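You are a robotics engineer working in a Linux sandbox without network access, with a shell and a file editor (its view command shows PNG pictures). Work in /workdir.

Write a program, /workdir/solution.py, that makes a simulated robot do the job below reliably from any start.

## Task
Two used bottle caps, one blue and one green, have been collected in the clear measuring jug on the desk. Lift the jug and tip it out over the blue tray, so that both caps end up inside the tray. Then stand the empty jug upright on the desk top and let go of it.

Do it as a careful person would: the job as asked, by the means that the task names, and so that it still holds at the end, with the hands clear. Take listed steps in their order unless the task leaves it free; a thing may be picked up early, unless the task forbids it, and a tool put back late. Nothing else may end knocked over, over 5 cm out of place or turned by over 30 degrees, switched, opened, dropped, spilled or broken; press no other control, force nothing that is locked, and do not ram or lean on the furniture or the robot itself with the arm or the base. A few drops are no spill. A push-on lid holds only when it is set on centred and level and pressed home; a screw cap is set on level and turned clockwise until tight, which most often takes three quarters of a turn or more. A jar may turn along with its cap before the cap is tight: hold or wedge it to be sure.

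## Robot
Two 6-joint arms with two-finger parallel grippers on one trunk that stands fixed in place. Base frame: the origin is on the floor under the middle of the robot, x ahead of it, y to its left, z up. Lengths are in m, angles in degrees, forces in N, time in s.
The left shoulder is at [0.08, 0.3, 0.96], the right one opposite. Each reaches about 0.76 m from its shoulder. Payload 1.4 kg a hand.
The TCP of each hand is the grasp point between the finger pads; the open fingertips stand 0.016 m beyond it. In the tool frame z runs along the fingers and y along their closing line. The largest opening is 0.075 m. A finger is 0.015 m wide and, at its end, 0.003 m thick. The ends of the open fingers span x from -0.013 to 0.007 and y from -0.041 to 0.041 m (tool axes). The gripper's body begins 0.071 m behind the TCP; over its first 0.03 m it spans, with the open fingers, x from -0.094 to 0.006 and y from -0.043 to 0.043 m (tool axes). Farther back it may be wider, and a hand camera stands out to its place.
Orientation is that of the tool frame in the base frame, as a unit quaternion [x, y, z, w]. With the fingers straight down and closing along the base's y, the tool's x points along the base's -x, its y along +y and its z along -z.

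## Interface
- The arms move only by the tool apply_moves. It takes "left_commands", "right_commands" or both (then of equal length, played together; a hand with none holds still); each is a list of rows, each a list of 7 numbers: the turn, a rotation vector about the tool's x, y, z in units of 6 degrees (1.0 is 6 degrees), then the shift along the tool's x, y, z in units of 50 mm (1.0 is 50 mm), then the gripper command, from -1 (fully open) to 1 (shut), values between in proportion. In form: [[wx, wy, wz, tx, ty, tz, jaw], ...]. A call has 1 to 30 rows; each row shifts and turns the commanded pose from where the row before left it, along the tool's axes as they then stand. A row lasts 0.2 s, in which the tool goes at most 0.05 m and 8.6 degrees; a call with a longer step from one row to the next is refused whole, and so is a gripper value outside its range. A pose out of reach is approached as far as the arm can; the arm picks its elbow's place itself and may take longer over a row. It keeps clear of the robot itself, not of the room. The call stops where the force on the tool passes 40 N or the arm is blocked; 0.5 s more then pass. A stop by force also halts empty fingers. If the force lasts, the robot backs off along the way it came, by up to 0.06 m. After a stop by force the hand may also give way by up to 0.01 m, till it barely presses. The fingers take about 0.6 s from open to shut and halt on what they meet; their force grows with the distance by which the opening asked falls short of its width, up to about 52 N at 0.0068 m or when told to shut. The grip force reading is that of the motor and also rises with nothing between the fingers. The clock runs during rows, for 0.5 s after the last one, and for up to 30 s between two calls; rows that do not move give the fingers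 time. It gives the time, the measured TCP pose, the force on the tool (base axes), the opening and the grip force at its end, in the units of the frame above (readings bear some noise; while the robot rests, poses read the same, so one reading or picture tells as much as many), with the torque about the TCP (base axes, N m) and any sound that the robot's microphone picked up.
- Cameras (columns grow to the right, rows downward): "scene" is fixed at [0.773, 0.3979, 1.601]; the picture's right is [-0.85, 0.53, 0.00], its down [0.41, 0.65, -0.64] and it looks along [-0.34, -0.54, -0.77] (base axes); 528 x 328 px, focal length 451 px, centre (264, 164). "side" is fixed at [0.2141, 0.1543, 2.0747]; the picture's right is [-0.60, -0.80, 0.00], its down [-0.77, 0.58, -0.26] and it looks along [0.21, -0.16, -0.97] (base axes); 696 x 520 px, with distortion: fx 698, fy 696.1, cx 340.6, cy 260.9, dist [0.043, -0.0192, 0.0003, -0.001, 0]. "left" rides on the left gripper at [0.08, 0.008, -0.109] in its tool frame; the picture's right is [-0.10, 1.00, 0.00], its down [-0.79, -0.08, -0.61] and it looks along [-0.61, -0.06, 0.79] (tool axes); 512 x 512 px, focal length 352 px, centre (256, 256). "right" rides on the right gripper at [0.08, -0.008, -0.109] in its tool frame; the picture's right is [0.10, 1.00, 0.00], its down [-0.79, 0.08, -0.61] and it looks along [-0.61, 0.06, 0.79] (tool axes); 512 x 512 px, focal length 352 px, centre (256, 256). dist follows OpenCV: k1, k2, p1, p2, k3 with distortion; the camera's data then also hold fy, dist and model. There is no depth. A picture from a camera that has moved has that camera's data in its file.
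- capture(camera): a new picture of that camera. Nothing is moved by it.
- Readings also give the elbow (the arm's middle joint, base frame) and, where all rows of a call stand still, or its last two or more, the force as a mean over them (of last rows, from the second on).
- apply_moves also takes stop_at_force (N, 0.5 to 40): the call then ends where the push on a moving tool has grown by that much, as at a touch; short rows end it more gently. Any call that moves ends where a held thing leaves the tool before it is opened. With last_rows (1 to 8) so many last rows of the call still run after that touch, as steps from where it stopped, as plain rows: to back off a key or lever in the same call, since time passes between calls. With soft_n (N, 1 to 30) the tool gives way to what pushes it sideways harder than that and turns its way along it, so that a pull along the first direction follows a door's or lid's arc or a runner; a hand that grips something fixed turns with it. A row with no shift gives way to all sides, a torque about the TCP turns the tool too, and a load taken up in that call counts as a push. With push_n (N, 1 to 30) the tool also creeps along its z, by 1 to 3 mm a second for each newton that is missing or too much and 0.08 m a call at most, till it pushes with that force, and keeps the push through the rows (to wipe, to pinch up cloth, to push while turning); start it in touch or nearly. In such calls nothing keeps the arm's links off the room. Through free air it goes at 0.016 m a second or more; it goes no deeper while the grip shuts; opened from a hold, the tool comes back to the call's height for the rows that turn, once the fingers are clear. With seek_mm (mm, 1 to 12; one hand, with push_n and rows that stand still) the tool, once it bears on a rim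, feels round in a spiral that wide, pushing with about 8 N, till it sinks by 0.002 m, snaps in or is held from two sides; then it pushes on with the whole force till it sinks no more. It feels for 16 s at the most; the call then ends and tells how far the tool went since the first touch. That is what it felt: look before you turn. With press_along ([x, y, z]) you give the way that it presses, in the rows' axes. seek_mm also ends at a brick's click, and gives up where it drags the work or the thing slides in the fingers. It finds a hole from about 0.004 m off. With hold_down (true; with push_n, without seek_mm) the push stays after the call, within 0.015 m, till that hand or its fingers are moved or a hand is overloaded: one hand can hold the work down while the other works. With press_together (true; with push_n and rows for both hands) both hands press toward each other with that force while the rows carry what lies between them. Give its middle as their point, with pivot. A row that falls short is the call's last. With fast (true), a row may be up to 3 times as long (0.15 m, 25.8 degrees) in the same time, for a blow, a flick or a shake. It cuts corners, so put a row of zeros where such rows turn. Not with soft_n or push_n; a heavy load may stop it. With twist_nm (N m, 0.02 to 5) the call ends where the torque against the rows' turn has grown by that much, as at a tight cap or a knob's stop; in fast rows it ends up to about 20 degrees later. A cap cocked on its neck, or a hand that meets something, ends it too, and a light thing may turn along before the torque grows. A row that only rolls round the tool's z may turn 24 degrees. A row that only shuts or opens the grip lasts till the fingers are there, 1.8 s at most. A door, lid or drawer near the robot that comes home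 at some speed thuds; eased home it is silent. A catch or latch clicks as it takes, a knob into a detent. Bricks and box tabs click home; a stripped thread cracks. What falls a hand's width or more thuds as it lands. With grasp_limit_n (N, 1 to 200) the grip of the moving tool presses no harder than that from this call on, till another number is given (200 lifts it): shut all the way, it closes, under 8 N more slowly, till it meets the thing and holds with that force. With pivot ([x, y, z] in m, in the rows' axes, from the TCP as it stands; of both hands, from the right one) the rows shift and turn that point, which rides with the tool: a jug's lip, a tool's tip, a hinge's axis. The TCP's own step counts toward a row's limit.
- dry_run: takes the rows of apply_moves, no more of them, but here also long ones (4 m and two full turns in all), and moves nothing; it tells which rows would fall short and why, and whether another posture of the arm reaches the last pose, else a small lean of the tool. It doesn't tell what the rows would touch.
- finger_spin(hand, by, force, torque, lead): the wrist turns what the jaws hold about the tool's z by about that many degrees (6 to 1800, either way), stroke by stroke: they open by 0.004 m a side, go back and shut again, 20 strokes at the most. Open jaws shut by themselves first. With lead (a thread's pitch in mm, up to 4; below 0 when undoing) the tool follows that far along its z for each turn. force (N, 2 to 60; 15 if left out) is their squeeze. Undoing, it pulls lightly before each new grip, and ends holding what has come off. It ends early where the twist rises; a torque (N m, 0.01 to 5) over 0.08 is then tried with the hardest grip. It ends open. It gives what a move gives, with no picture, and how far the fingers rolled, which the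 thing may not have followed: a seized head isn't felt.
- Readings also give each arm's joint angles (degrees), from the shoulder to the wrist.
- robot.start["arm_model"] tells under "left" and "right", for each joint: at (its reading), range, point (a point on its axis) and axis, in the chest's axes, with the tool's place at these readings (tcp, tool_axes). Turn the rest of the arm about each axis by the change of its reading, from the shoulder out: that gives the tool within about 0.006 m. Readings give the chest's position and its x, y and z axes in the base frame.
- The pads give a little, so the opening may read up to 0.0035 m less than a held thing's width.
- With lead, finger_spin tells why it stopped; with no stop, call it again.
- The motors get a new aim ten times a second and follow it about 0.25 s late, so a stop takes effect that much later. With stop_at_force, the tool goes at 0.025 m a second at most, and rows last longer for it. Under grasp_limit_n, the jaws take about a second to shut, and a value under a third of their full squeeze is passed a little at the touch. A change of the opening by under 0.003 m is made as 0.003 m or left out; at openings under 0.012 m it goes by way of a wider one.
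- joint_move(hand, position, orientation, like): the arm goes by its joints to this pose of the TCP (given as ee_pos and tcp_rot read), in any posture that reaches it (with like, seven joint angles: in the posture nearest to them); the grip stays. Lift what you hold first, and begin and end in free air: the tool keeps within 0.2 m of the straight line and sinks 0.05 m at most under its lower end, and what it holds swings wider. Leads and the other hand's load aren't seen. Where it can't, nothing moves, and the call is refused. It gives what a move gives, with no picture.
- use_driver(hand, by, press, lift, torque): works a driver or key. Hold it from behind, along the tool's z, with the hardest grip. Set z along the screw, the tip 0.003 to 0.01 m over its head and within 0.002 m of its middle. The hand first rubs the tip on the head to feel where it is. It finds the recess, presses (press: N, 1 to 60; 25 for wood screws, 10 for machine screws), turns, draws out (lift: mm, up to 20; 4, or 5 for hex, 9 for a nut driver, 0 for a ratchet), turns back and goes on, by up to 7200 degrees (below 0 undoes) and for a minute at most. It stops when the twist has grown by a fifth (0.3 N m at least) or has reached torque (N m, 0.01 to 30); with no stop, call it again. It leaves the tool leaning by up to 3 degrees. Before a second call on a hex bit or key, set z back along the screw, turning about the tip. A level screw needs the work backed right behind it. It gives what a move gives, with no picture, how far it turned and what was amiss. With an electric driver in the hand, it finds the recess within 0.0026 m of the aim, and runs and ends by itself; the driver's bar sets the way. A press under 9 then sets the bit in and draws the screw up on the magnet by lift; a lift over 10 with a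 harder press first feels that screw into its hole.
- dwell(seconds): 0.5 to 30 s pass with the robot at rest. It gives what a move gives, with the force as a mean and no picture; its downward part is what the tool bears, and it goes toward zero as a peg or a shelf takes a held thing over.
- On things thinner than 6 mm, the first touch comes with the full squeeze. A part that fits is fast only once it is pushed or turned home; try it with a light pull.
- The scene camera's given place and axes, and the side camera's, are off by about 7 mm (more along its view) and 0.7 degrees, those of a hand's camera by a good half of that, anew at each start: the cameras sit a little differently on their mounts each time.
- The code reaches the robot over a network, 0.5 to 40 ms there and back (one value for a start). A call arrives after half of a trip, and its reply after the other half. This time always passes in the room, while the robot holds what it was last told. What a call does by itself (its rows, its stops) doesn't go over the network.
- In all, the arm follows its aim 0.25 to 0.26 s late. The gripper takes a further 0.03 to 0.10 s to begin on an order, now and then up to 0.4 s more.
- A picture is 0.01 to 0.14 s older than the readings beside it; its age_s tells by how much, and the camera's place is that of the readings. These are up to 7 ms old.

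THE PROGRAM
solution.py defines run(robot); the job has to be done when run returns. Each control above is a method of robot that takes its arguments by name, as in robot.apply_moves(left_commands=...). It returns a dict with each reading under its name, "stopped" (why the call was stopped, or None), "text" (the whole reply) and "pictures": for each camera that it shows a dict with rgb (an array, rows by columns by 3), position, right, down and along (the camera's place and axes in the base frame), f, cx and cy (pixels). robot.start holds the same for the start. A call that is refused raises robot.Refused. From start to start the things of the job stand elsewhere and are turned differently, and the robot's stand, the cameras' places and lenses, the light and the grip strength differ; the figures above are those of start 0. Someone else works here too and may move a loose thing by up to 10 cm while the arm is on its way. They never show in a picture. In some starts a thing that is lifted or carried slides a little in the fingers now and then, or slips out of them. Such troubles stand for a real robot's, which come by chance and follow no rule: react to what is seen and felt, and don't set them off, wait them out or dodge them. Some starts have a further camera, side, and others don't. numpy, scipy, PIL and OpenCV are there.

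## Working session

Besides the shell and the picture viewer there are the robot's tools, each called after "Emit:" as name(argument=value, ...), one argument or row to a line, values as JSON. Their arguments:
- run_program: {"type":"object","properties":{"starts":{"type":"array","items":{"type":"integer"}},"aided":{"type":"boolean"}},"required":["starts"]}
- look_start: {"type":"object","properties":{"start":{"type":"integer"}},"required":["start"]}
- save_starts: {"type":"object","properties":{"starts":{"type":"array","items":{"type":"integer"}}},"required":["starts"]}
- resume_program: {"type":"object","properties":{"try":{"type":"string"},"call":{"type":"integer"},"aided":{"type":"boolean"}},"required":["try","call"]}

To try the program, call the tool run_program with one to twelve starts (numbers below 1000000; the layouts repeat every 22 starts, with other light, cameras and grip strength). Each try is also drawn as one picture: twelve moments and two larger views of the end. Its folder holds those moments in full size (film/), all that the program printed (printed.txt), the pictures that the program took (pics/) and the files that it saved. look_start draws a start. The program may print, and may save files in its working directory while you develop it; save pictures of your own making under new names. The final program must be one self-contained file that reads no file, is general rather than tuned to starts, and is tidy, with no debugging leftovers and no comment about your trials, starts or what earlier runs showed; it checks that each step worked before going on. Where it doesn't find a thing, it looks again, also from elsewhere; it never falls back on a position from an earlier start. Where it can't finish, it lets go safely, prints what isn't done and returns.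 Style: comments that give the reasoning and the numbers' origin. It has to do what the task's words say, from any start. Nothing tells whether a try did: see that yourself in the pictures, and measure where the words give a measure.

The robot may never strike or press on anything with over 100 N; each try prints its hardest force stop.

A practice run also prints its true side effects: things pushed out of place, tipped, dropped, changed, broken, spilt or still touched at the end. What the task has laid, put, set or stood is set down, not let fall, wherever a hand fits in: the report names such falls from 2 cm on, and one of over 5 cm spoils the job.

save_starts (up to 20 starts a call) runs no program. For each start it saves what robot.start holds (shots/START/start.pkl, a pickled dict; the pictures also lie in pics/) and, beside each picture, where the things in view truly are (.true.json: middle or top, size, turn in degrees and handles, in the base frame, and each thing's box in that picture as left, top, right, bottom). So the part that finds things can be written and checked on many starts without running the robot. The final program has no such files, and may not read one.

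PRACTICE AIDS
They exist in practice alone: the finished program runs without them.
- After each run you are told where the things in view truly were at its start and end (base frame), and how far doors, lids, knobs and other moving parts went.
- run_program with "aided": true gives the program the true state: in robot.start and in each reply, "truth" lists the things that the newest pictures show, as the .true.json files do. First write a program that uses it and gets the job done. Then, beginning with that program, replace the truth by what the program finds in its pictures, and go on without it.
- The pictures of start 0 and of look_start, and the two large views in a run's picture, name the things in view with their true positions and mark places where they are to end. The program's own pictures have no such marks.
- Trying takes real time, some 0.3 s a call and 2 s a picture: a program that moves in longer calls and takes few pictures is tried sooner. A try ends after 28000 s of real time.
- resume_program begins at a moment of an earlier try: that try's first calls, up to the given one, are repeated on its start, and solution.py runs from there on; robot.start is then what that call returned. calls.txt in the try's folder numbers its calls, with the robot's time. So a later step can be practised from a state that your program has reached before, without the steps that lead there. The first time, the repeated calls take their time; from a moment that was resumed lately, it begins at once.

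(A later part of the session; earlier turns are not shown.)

View /workdir/v/a.png

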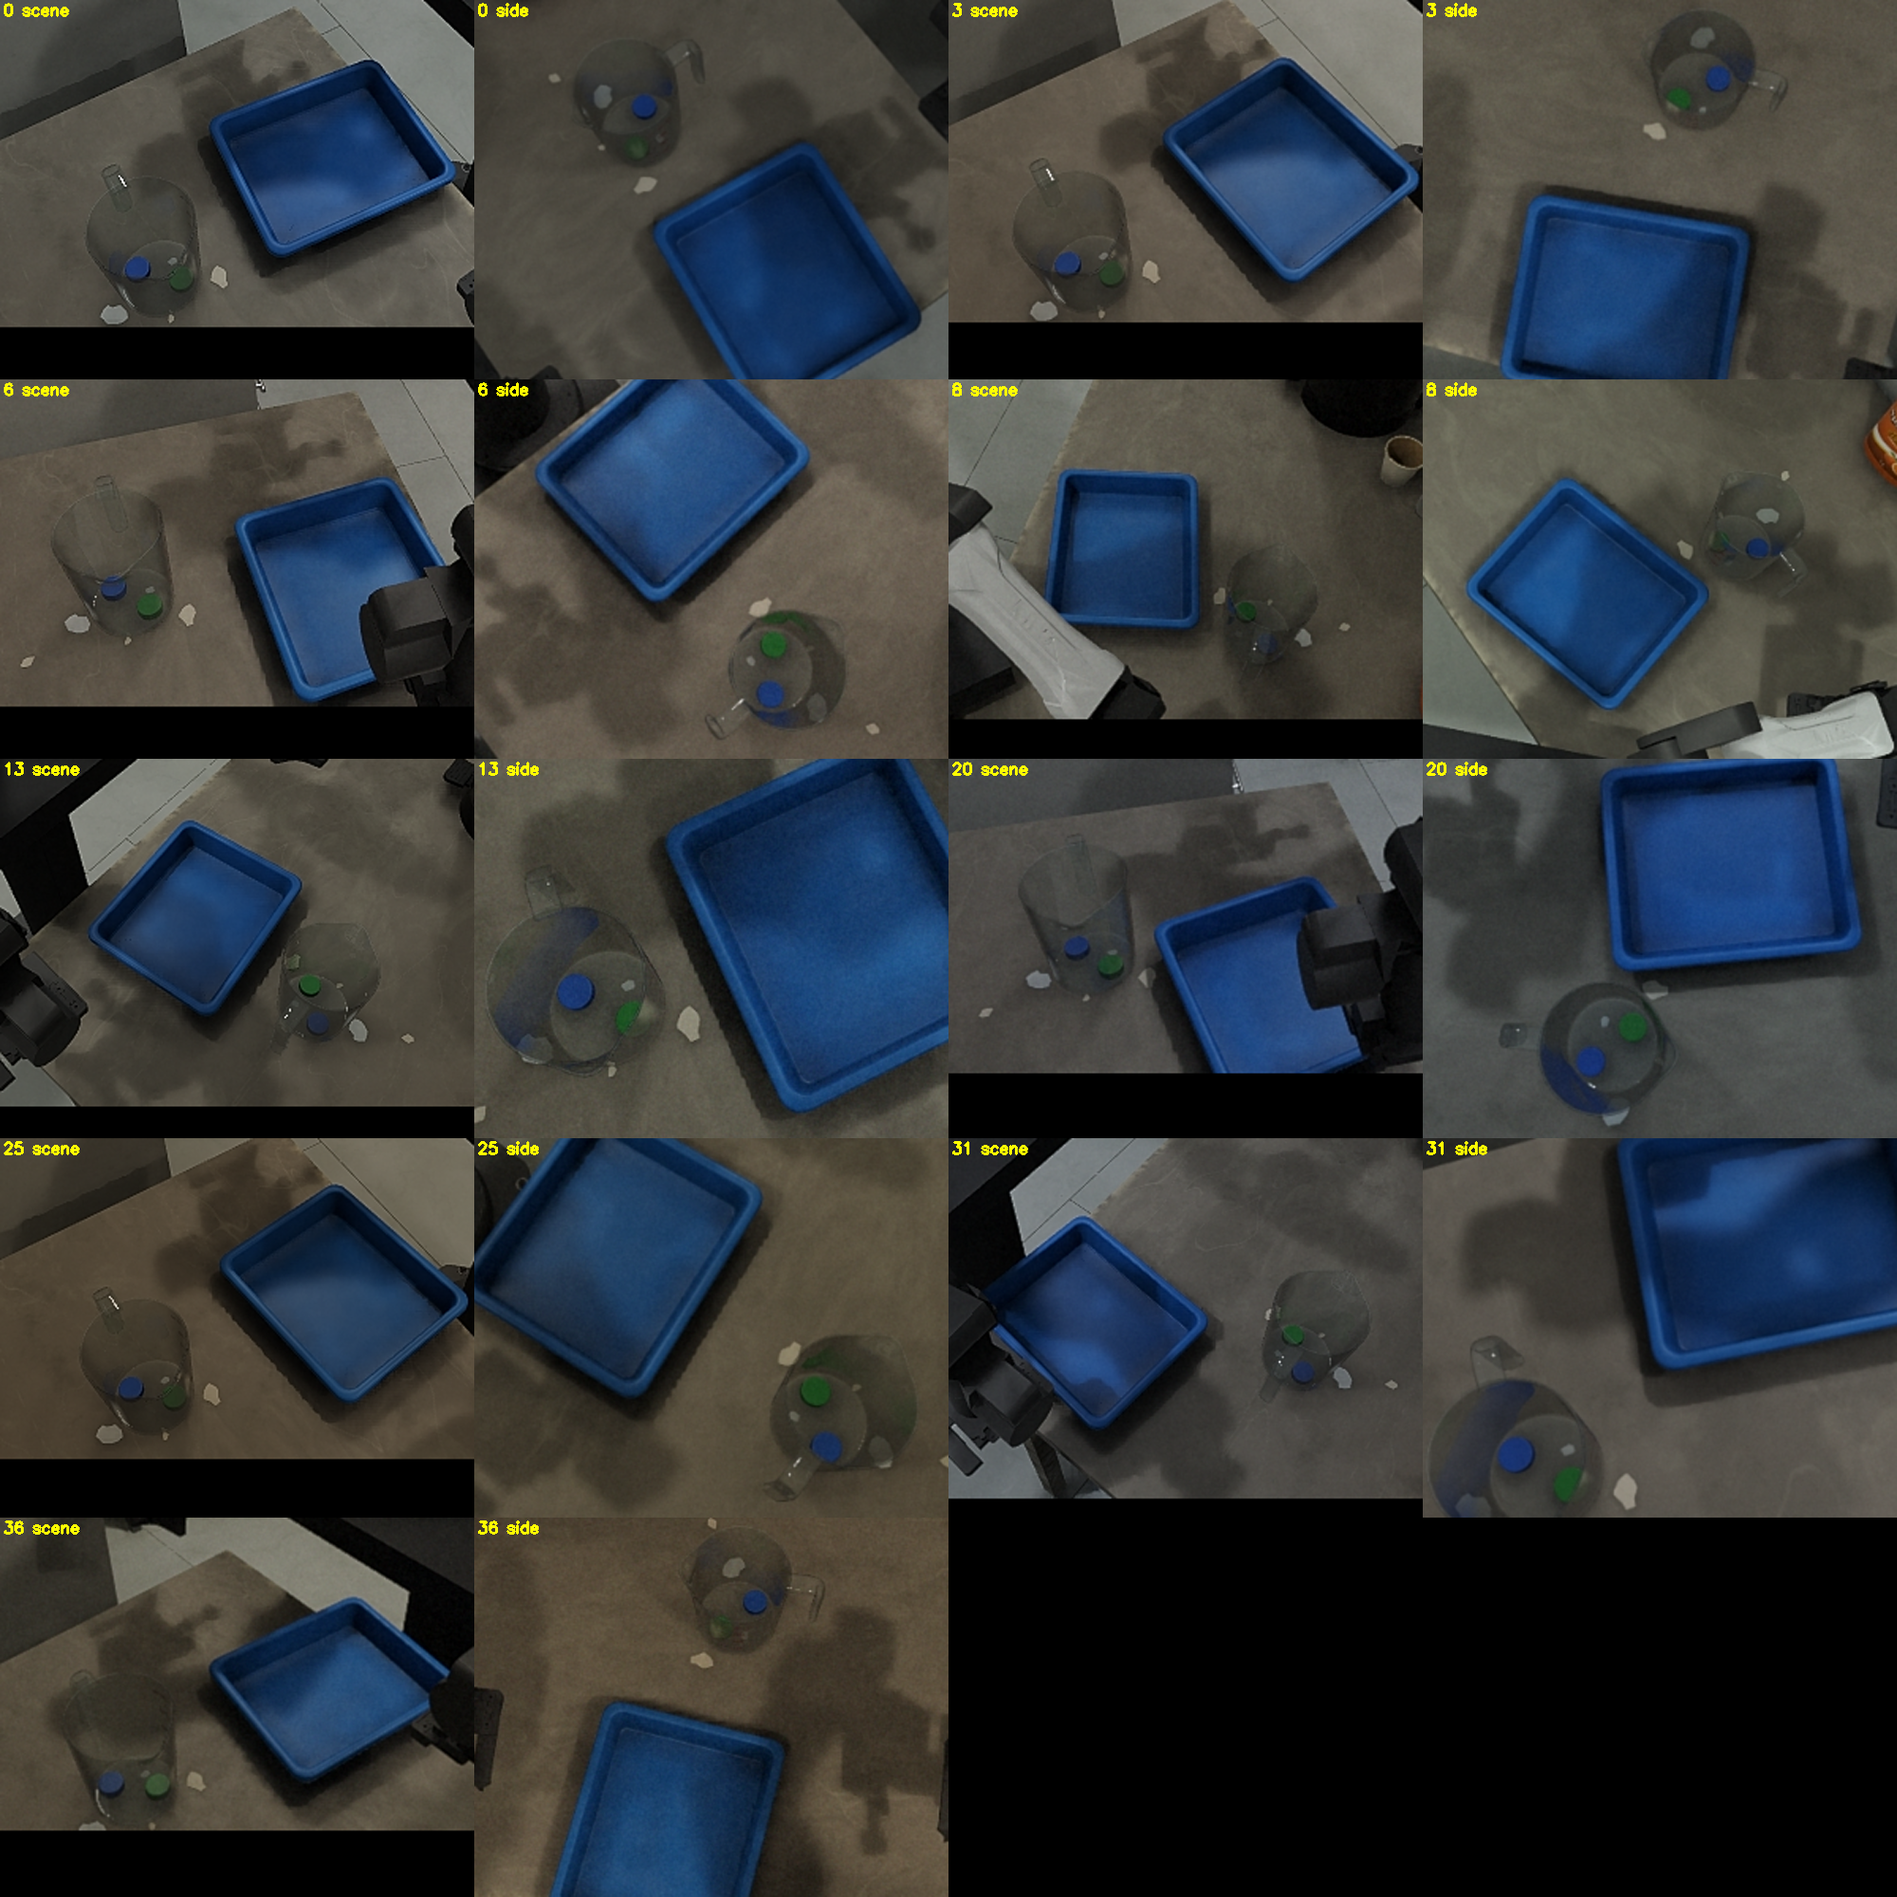

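```bash
cd /workdir && ls && cat kin.py && cat base.py && cat mk.sh
```

```text
ba.py
ba0.py
base.py
bl.py
crop.py
ft.py
ft2.py
geo.py
ih.py
kin.py
lg.py
lst.py
mk.sh
mont.py
nv.py
pb.py
pics
po.py
po2.py
runs
shape.json
shots
show.py
solution.py
start0
t1.py
t2.py
t3.py
t4.py
t5.py
t6.py
t7.py
t8.py
tv.py
v
vis.py
vis_old.py
import numpy as np
from scipy.spatial.transform import Rotation as Rot
def rv(v): return Rot.from_rotvec(v).as_matrix()
def Rz(d): return rv([0,0,np.radians(d)])
def Ry(d): return rv([0,np.radians(d),0])
def Rx(d): return rv([np.radians(d),0,0])
def tool(az,pitch,roll=0):
    return Rz(az)@Ry(90+pitch)@Rz(roll)
class Arm:
    def __init__(s,start,side):
        m=start['arm_model'][side];c=np.array(start['chest position']);A=np.array(start['chest axes']).T
        k=[0,1,3,4,5,6]
        at=np.array(m['at'])[k];rng=np.array(m['range'])[k]
        pt=np.array(m['point'])[k]@A.T+c;ax=np.array(m['axis'])[k]@A.T
        p0=A@np.array(m['tcp'])+c;R0=A@np.array(m['tool_axes']).T
        wrist=pt[5]+ax[5]*((pt[4]-pt[5])@ax[5])
        s.base=np.r_[pt[0][:2],pt[1][2]];s.off=np.linalg.norm(pt[1]-s.base)
        s.L=[np.linalg.norm(a-b) for a,b in((pt[1],pt[2]),(pt[2],pt[3]),(pt[3],wrist))]
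        s.w=R0.T@(p0-wrist)
        g0=s.geo(p0,R0)[0]
        t=np.array([-np.sin(np.radians(g0[0])),np.cos(np.radians(g0[0])),0])
        ref=[[0,0,1],t,t,t,np.cross(R0[:,2],t),R0[:,2]]
        s.sign=np.sign((ax*np.array(ref)).sum(1));s.g0=g0;s.at=at;s.rng=rng
    def geo(s,p,R):
        W=p-R@s.w-s.base;az=np.arctan2(W[1],W[0]);er=np.array([np.cos(az),np.sin(az),0]);et=np.array([-er[1],er[0],0])
        z=R[:,2];phi=np.arctan2(-z[2],z@er);yaw=np.arcsin(np.clip(z@et,-1,1))
        down=-er*np.sin(phi)-np.array([0,0,np.cos(phi)])
        roll=np.arctan2(-R[:,1]@down,R[:,0]@down)
        r=W@er-s.off-s.L[2]*np.cos(phi);h=W[2]+s.L[2]*np.sin(phi);d=np.hypot(r,h);a,b=s.L[:2]
        bend=np.arccos(np.clip((d*d-a*a-b*b)/(2*a*b),-1,1))
        up=-np.arctan2(h,r)-np.arctan2(b*np.sin(bend),a+b*np.cos(bend))
        return np.degrees([az,up,bend,phi-up-bend,yaw,roll]),a+b-d
    def ik(s,p,R):
        g,spare=s.geo(p,R);q=s.at+s.sign*(g-s.g0)
        return q,min((q-s.rng[:,0]).min(),(s.rng[:,1]-q).min()),spare
    def fk(s,q):
        az,up,bend,w,yaw,roll=s.g0+s.sign*(q-s.at);phi=up+bend+w;a=np.radians([up,up+bend,phi])
        R=Rz(az)@Ry(phi)@Rz(yaw)@Ry(90)@Rz(roll)
        return s.base+Rz(az)@[s.off+np.cos(a)@s.L,0,-np.sin(a)@s.L]+R@s.w,R
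LOG=open('trace.txt','w')
def print(*a):
    LOG.write(' '.join(map(str,a))+'\n');LOG.flush()
def truth(rep,name): return [t for t in rep['truth'] if name in t['name']]
def short(rep):
    return ' | '.join(f"{t['name'][-3:]} {t['centre']} y{t['yaw']:.0f} t{t['tilt']}" for t in rep['truth'] if any(k in t['name'] for k in('jug','tray','cap')))
class Hand:
    def __init__(s,robot,side):
        s.r=robot;s.side=side;s.arm=Arm(robot.start,side);s.last=robot.start;s.jaw=-1.0;s.tag=''
    def pose(s): return np.array(s.last[s.side+'_ee_pos']),Rot.from_quat(s.last[s.side+'_tcp_rot']).as_matrix()
    def q(s): return np.array(s.last[s.side+'_joint angles'])[[0,1,3,4,5,6]]
    def rows(s,p0,R0,p,R,jaw,step=0.04,turn=8):
        w=Rot.from_matrix(R0.T@R).as_rotvec();n=int(max(1,np.ceil(np.linalg.norm(p-p0)/step),np.ceil(np.degrees(np.linalg.norm(w))/turn)))
        out=[];Rc=R0
        for i in range(n):
            out.append(list(np.degrees(w/n)/6)+list(Rc.T@(p-p0)/n/0.05)+[jaw]);Rc=Rc@rv(w/n)
        return out
    def go(s,p,R,**kw): return s.path([(np.array(p,float),R)],**kw)
    def path(s,W,jaw=None,step=0.04,turn=8,**kw):
        if jaw is not None: s.jaw=jaw
        rows=[];a=s.pose()
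        for w in W: rows+=s.rows(*a,*w,s.jaw,step,turn);a=w
        for i in range(0,len(rows),30):
            s.last=s.r.apply_moves(**{s.side+'_commands':rows[i:i+30]},**kw)
        s.cp,s.cR=a
        s.rep()
        return s.last
    def grip(s,jaw,n=3,**kw):
        s.jaw=jaw;s.last=s.r.apply_moves(**{s.side+'_commands':[[0]*6+[jaw]]*n},**kw);s.rep()
    def rep(s):
        pp,RR=s.pose()
        print(s.tag,s.last['t'],np.round(s.cp,3),'err',np.round((pp-s.cp)*1000),np.round(np.degrees(Rot.from_matrix(RR@s.cR.T).as_rotvec())),'w',s.last[s.side+'_grip_width'],'F',s.last[s.side+'_wrist_force'],s.last['stopped'] or '',[l for l in s.last['text'].split('\n') if 'ound' in l or 'heard' in l] or '','##',short(s.last) if 'truth' in s.last else '')
#!/bin/bash
cat kin.py base.py <(grep -v '^from kin' vis.py) $1 > solution.py
```

```bash
cd /workdir && cat vis.py && cat shape.json
```

```text
import cv2
import numpy as np
from scipy.spatial.transform import Rotation as Rot
from kin import rv,Rz
DESK_Z=0.76
JUG_H,JUG_R0,JUG_R1,SPOUT,WALL=0.145,0.050,0.060,0.0725,0.002
S=dict(r0=49.9,zr=145.5,rr=58.3,foot=32.1,xf=93.5,top=135.7,bend=17.8,wide=21.5,n=3.,a0=-111.9,a1=-101.,a2=-93.7,rb=49.9,zb=.4,xt=95.5,thick=9.2,cap=8.7,wall=2.,z0=21.2,z1=37.7,z2=53.5,z3=68.7,z4=83.,z5=96.9,z6=110.3,z7=123.4)
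import os,json
if os.path.exists('/workdir/shape.json'): S=json.load(open('/workdir/shape.json'))
EDGE,LINE,INK,BLANK=range(4)
BINS=12
def unit(v): return v/np.maximum(np.linalg.norm(v,axis=-1,keepdims=True),1e-9)
class View:
    def __init__(s,pic):
        s.rgb=np.asarray(pic['rgb'],np.float32);s.pos=np.array(pic['position'],float)
        s.axes=Rot.from_matrix(np.array([pic['right'],pic['down'],pic['along']],float)).as_matrix()
        s.f=np.array([pic['f'],pic.get('fy',pic['f'])]);s.c=np.array([pic['cx'],pic['cy']])-0.5
        s.dist=np.array(pic.get('dist',np.zeros(5)),float);s.size=np.array(s.rgb.shape[1::-1]);s._maps=None
    def project(s,P):
        q=(P-s.pos)@s.axes.T;xy=q[...,:2]/np.maximum(q[...,2:],1e-3)
        if s.dist.any():
            k1,k2,p1,p2,k3=s.dist;x,y=xy[...,0],xy[...,1];r2=np.minimum(x*x+y*y,1);g=1+r2*(k1+r2*(k2+r2*k3))
            xy=np.stack([x*g+2*p1*x*y+p2*(r2+2*x*x),y*g+p1*(r2+2*y*y)+2*p2*x*y],-1)
        return xy*s.f+s.c
    def rays(s,uv):
        uv=np.asarray(uv,float);K=np.array([[s.f[0],0,s.c[0]],[0,s.f[1],s.c[1]],[0,0,1]])
        xy=cv2.undistortPoints(uv.reshape(-1,1,2),K,s.dist).reshape(uv.shape)
        return np.concatenate([xy,np.ones_like(xy[...,:1])],-1)@s.axes
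    def onto(s,uv,z):
        d=s.rays(uv);return s.pos+d*((z-s.pos[2])/np.minimum(d[...,2:],-1e-3))
    def maps(s,dist):
        if s._maps is None:
            level=np.percentile(s.rgb.mean(2),70);lg=np.log(s.rgb+0.25*level)
            lum=lg.mean(2);red=lg[...,0]-lg[...,1:].mean(2)
            dark=(cv2.blur(s.rgb.max(2),(3,3))<0.38*level)&(cv2.blur(red,(3,3))<np.median(red)+.2)
            dark=cv2.dilate(cv2.morphologyEx(dark.astype(np.uint8),cv2.MORPH_OPEN,np.ones((3,3))),np.ones((7,7)))>0
            x,y=np.meshgrid(*[np.arange(-12,13)]*2);out=np.zeros((4*BINS,)+lum.shape,np.float32)
            def z(im,k):
                r=cv2.filter2D(im,-1,(k-k.mean()).astype(np.float32));return r/(1.48*np.median(np.abs(r[~dark][::7]))+1e-6)
            ink=np.clip(0.0008*s.f[0]/max(dist-JUG_R1-.01,.05),1.2,4.5)
            for b in range(BINS):
                a=np.pi*b/BINS;al=x*np.cos(a)+y*np.sin(a);ac=y*np.cos(a)-x*np.sin(a)
                g=np.exp(-al**2/(2*4.5**2)-ac**2/2)
                step,line=z(lum,ac*g),z(lum,(1-ac**2)*g)
                out[b]=np.maximum(.8*step-.6*line,0);out[b+BINS]=np.maximum(-.8*step-.6*line,0)
                out[b+2*BINS]=np.hypot(.5*step,line)
                out[b+3*BINS]=np.maximum(z(red,(1-(ac/ink)**2)*np.exp(-al**2/(2*3**2)-(ac/ink)**2/2)),0)*.7
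            out=np.log1p(out**2/4)
            for m in np.split(out,[2*BINS,3*BINS]): m-=cv2.blur(m.mean(0),(9,9))
            out=np.tanh(out/2);out[:,dark]=0
            out[:,[0,1,-2,-1],:]=0;out[...,[0,1,-2,-1]]=0
            s._maps=[out]+[np.array([cv2.GaussianBlur(cv2.dilate(m,np.ones((k,k))),(0,0),k/2.5) for m in out]) for k in(3,7)];s.dark=dark
        return s._maps
def outline(eye,S=S):
    eye=eye*1000;rad=lambda z:S['r0']+(60-S['r0'])*z/145
    def w(a,z,r=None):
        a,z=np.broadcast_arrays(np.radians(a),z);r=rad(z) if r is None else r;return np.stack([r*np.cos(a),r*np.sin(a),z],-1)
    L=[];rho=np.hypot(*eye[:2]);az=np.degrees(np.arctan2(eye[1],eye[0]))
    for inset,kind,n in((0,EDGE,29),(S['wall'],LINE,10)):
        d=np.degrees(np.arccos(min(1,(rad(eye[2])-inset)/rho)));z=np.linspace(4,142,n)
        L+=[(w(az+d,z,rad(z)-inset),kind,0),(w(az-d,z,rad(z)-inset)[::-1],kind,0)]
    L.append((w(np.linspace(-145,145,41),S['zr'],S['rr']),LINE,1))
    L.append((w(az+np.linspace(-80,80,19),S['zb'],S['rb']),EDGE,2))
    b=np.radians(np.linspace(0,90,8));B=S['bend']
    mid=np.r_[np.c_[np.linspace(S['xf'],S['xt'],17)[:-1],np.linspace(S['foot']+S['cap'],S['top']-B,17)[:-1]],np.c_[S['xt']-B+B*np.cos(b),S['top']-B+B*np.sin(b)],np.c_[np.linspace(S['xt']-B,62,5)[1:],np.full(4,S['top'])]]
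    mid=np.insert(mid,1,0,axis=1);t=unit(np.gradient(mid,axis=0));m=unit(np.cross(t,mid-eye))
    q=S['n']/(S['n']-1)
    def sup(m,t):
        e=np.cross([0,1,0],t);A=(m*e).sum(-1)*S['thick']/2;Bb=m[...,1]*S['wide']/2;h=(abs(A)**q+abs(Bb)**q)**(1/q)
        return (np.sign(A)*(abs(A)/h)**(q-1)*S['thick']/2)[...,None]*e+(np.sign(Bb)*(abs(Bb)/h)**(q-1)*S['wide']/2)[...,None]*np.array([0,1,0]),h
    off=sup(m,t)[0];L+=[((mid-off),EDGE,3),((mid+off)[::-1],EDGE,3)]
    e=unit(np.cross(m[0],mid[0]-eye));e*=-np.sign(e[2]);b=np.radians(np.linspace(15,165,9))[:,None];mm=np.cos(b)*m[0]+np.sin(b)*e
    o,h=sup(mm,t[:1]);g=np.hypot(h,S['cap']*mm[:,2]);L.append((mid[0]+o*(h/g)[:,None]+np.outer(S['cap']**2*mm[:,2]/g,[0,0,1]),EDGE,3))
    for i in range(8):
        z=S[f'z{i}'];a=S['a2'] if i%2 else S['a1'];L.append((w(np.linspace(S['a0'],a,4+2*(i%2)),z),INK,4))
        L+=[(w(S['a0']-np.array([3.5,0]),z),BLANK,5),(w(a+np.array([0,3.5]),z),BLANK,5)]
    kind,part=[np.concatenate([[l[k]]*(len(l[0])-1) for l in L]) for k in(1,2)]
    return np.vstack([(l[0][1:]+l[0][:-1])/2 for l in L])/1000,np.vstack([np.diff(l[0],axis=0) for l in L])/1000,kind,part
def draw(v,p,R):
    P,T,kind,part=outline((v.pos-p)@R);uv=v.project(P@R.T+p);d=v.project((P+T*.1)@R.T+p)-uv
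    b=np.round(np.arctan2(d[:,1],d[:,0])/np.pi*BINS).astype(int)
    b=np.where(kind==EDGE,b%(2*BINS),b%BINS+BINS*np.where(kind==LINE,2,3))
    return P,uv,b,np.where(kind==BLANK,-.7,1.),part
def lookup(M,b,uv):
    u=np.clip(uv[...,0],0,M.shape[2]-1.001);w=np.clip(uv[...,1],0,M.shape[1]-1.001);i=u.astype(int);j=w.astype(int);u=u-i;w=w-j
    return (M[b,j,i]*(1-u)+M[b,j,i+1]*u)*(1-w)+(M[b,j+1,i]*(1-u)+M[b,j+1,i+1]*u)*w
MID=np.array([0.02,0,0.075]);GRIP=np.array([.073,0,.136])
def inside(v,uv): return ((uv>2)&(uv<v.size-3)).all(-1)
def track(v,p,R,shift,turn,rng=np.random.default_rng(0),n0=6000,starts=8):
    """best pose near (p,R); shift m, turn deg: 1 sigma about the grip"""
    maps=v.maps(np.linalg.norm(p+R@MID-v.pos));sig=np.r_[np.ones(3)*shift,np.ones(3)*np.radians(turn)];c=p+R@GRIP
    def pose(x):
        Rs=rv(x[...,3:]*sig[3:])@R;return c+x[...,:3]*sig[:3]-Rs@GRIP,Rs
    def scorer(x0,level):
        P,uv,b,wt,_=draw(v,*pose(x0));k=((uv>-60)&(uv<v.size+60)).all(-1)&((wt>0)|(level==0));P,b,wt=P[k],b[k],wt[k]
        def f(x):
            ps,Rs=pose(x);return lookup(maps[level],b,v.project(P@Rs.transpose(0,2,1)+ps[:,None]))@wt-0.5*(x*x).sum(1)
        return f
    def climb(m,C,level,its,n=200):
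        f=scorer(m,level)
        for _ in range(its):
            x=m+rng.standard_normal((n,6))@np.linalg.cholesky(C).T;x[0]=m;sc=f(x);top=x[np.argsort(-sc)[:n//8]]-m
            C=0.5*C+0.5*top.T@top/len(top);m=m+top.mean(0)
        return m,f(m[None])[0]
    P,uv,*_=draw(v,p,R);P=P[inside(v,uv)]
    J=np.array([(v.project(P@Rs.T+ps)-v.project(P@R.T+p)).ravel()/.01 for ps,Rs in zip(*pose(np.eye(6)*.01))]);H=J@J.T/max(len(P),1)
    cov=lambda px:np.linalg.inv(H/px**2+np.eye(6)*2)
    x=rng.standard_normal((n0,6))*1.2;sc=scorer(np.zeros(6),2)(x);seeds=[]
    for i in np.argsort(-sc)[:300]:
        if all((x[i]-y)@H@(x[i]-y)>7**2 for y in seeds): seeds.append(x[i])
        if len(seeds)==starts: break
    found=[]
    for m in seeds:
        m,_=climb(m,cov(3),2,6);m,_=climb(m,cov(2),1,8);found.append(climb(m,cov(1),0,6))
    found.sort(key=lambda t:-t[1]);m=found[0][0]
    for _ in range(2):
        for px in(3,1.5): found.append(climb(climb(m,cov(px),1,8)[0],cov(1),0,10))
        found.sort(key=lambda t:-t[1]);m=found[0][0]
    p,R=pose(m);return (*judge(v,p,R),p,R,[round(float(t[1]),1) for t in found])
def judge(v,p,R):
    P,uv,b,wt,part=draw(v,p,R);val=lookup(v._maps[0],b,uv);k=inside(v,uv)
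    return val[k&(wt>0)].mean(),[round(float(val[k&(part==i)].mean()),2) if (k&(part==i)).any() else None for i in range(6)]
FINGER=np.array([[6,5.8,-4],[6,2.2,16],[6,0,16],[-4,0,16],[-17.5,0,1]])/1000
GRID=np.stack(np.meshgrid(np.arange(-11,11.1,.5),np.arange(-11,11.1,.5),np.arange(-16,16.1,1.)),-1).reshape(-1,3)/1000
def finger_votes(v,p,R,w):
    lum=cv2.GaussianBlur(np.log(v.rgb.mean(2)+10),(0,0),1);gy,gx=np.gradient(lum);total=0
    for k in(-1,1):
        L=(FINGER+[0,w/2+.0002,0])*[1,k,1]@R.T+p
        for a,b,n in zip(L,L[1:],(12,2,6,6)):
            d=v.project(b)-v.project(a);nx,ny=k*unit(np.array([-d[1],d[0]]))
            M=np.tanh((gx*nx+gy*ny)/.15)[None]
            P=a+np.outer((np.arange(n)+.5)/n,b-a)
            total=total+lookup(M,0,v.project(P-(GRID@v.axes)[:,None])).sum(1)
    return total/52
def overlay(v,p,R,k=2):
    g=v.rgb/cv2.GaussianBlur(np.maximum(v.rgb.mean(2),60),(0,0),25)[...,None]
    im=cv2.resize(np.clip((g[...,::-1]-1)*200+128,0,255).astype(np.uint8),None,fx=k,fy=k,interpolation=cv2.INTER_CUBIC)
    P,uv,b,wt,part=draw(v,p,R)
    for (u,w),q in zip(np.clip(uv,-99,9999),wt): cv2.circle(im,(int((u+.5)*k),int((w+.5)*k)),k,(0,255,255) if q>0 else (255,0,0),-1)
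    return im
def jugtruth(tr):
    J=[t for t in tr if 'jug' in t['name']][0];R=Rz(J['yaw']);return np.array(J['centre'])-R@[.014,0,.073],R
{"wall": 2.0, "r0": 50.3, "zr": 146.0, "rr": 58.0, "foot": 30.9, "xf": 93.6, "top": 135.3, "bend": 18.3, "wide": 20.8, "n": 2.9, "a0": -114.0, "a1": -101.0, "a2": -93.3, "rb": 50.1, "zb": 0.9, "xt": 96.2, "thick": 9.5, "cap": 9.9, "z0": 21.5, "z1": 37.6, "z2": 53.4, "z3": 68.4, "z4": 82.6, "z5": 96.6, "z6": 110.1, "z7": 123.1}
```

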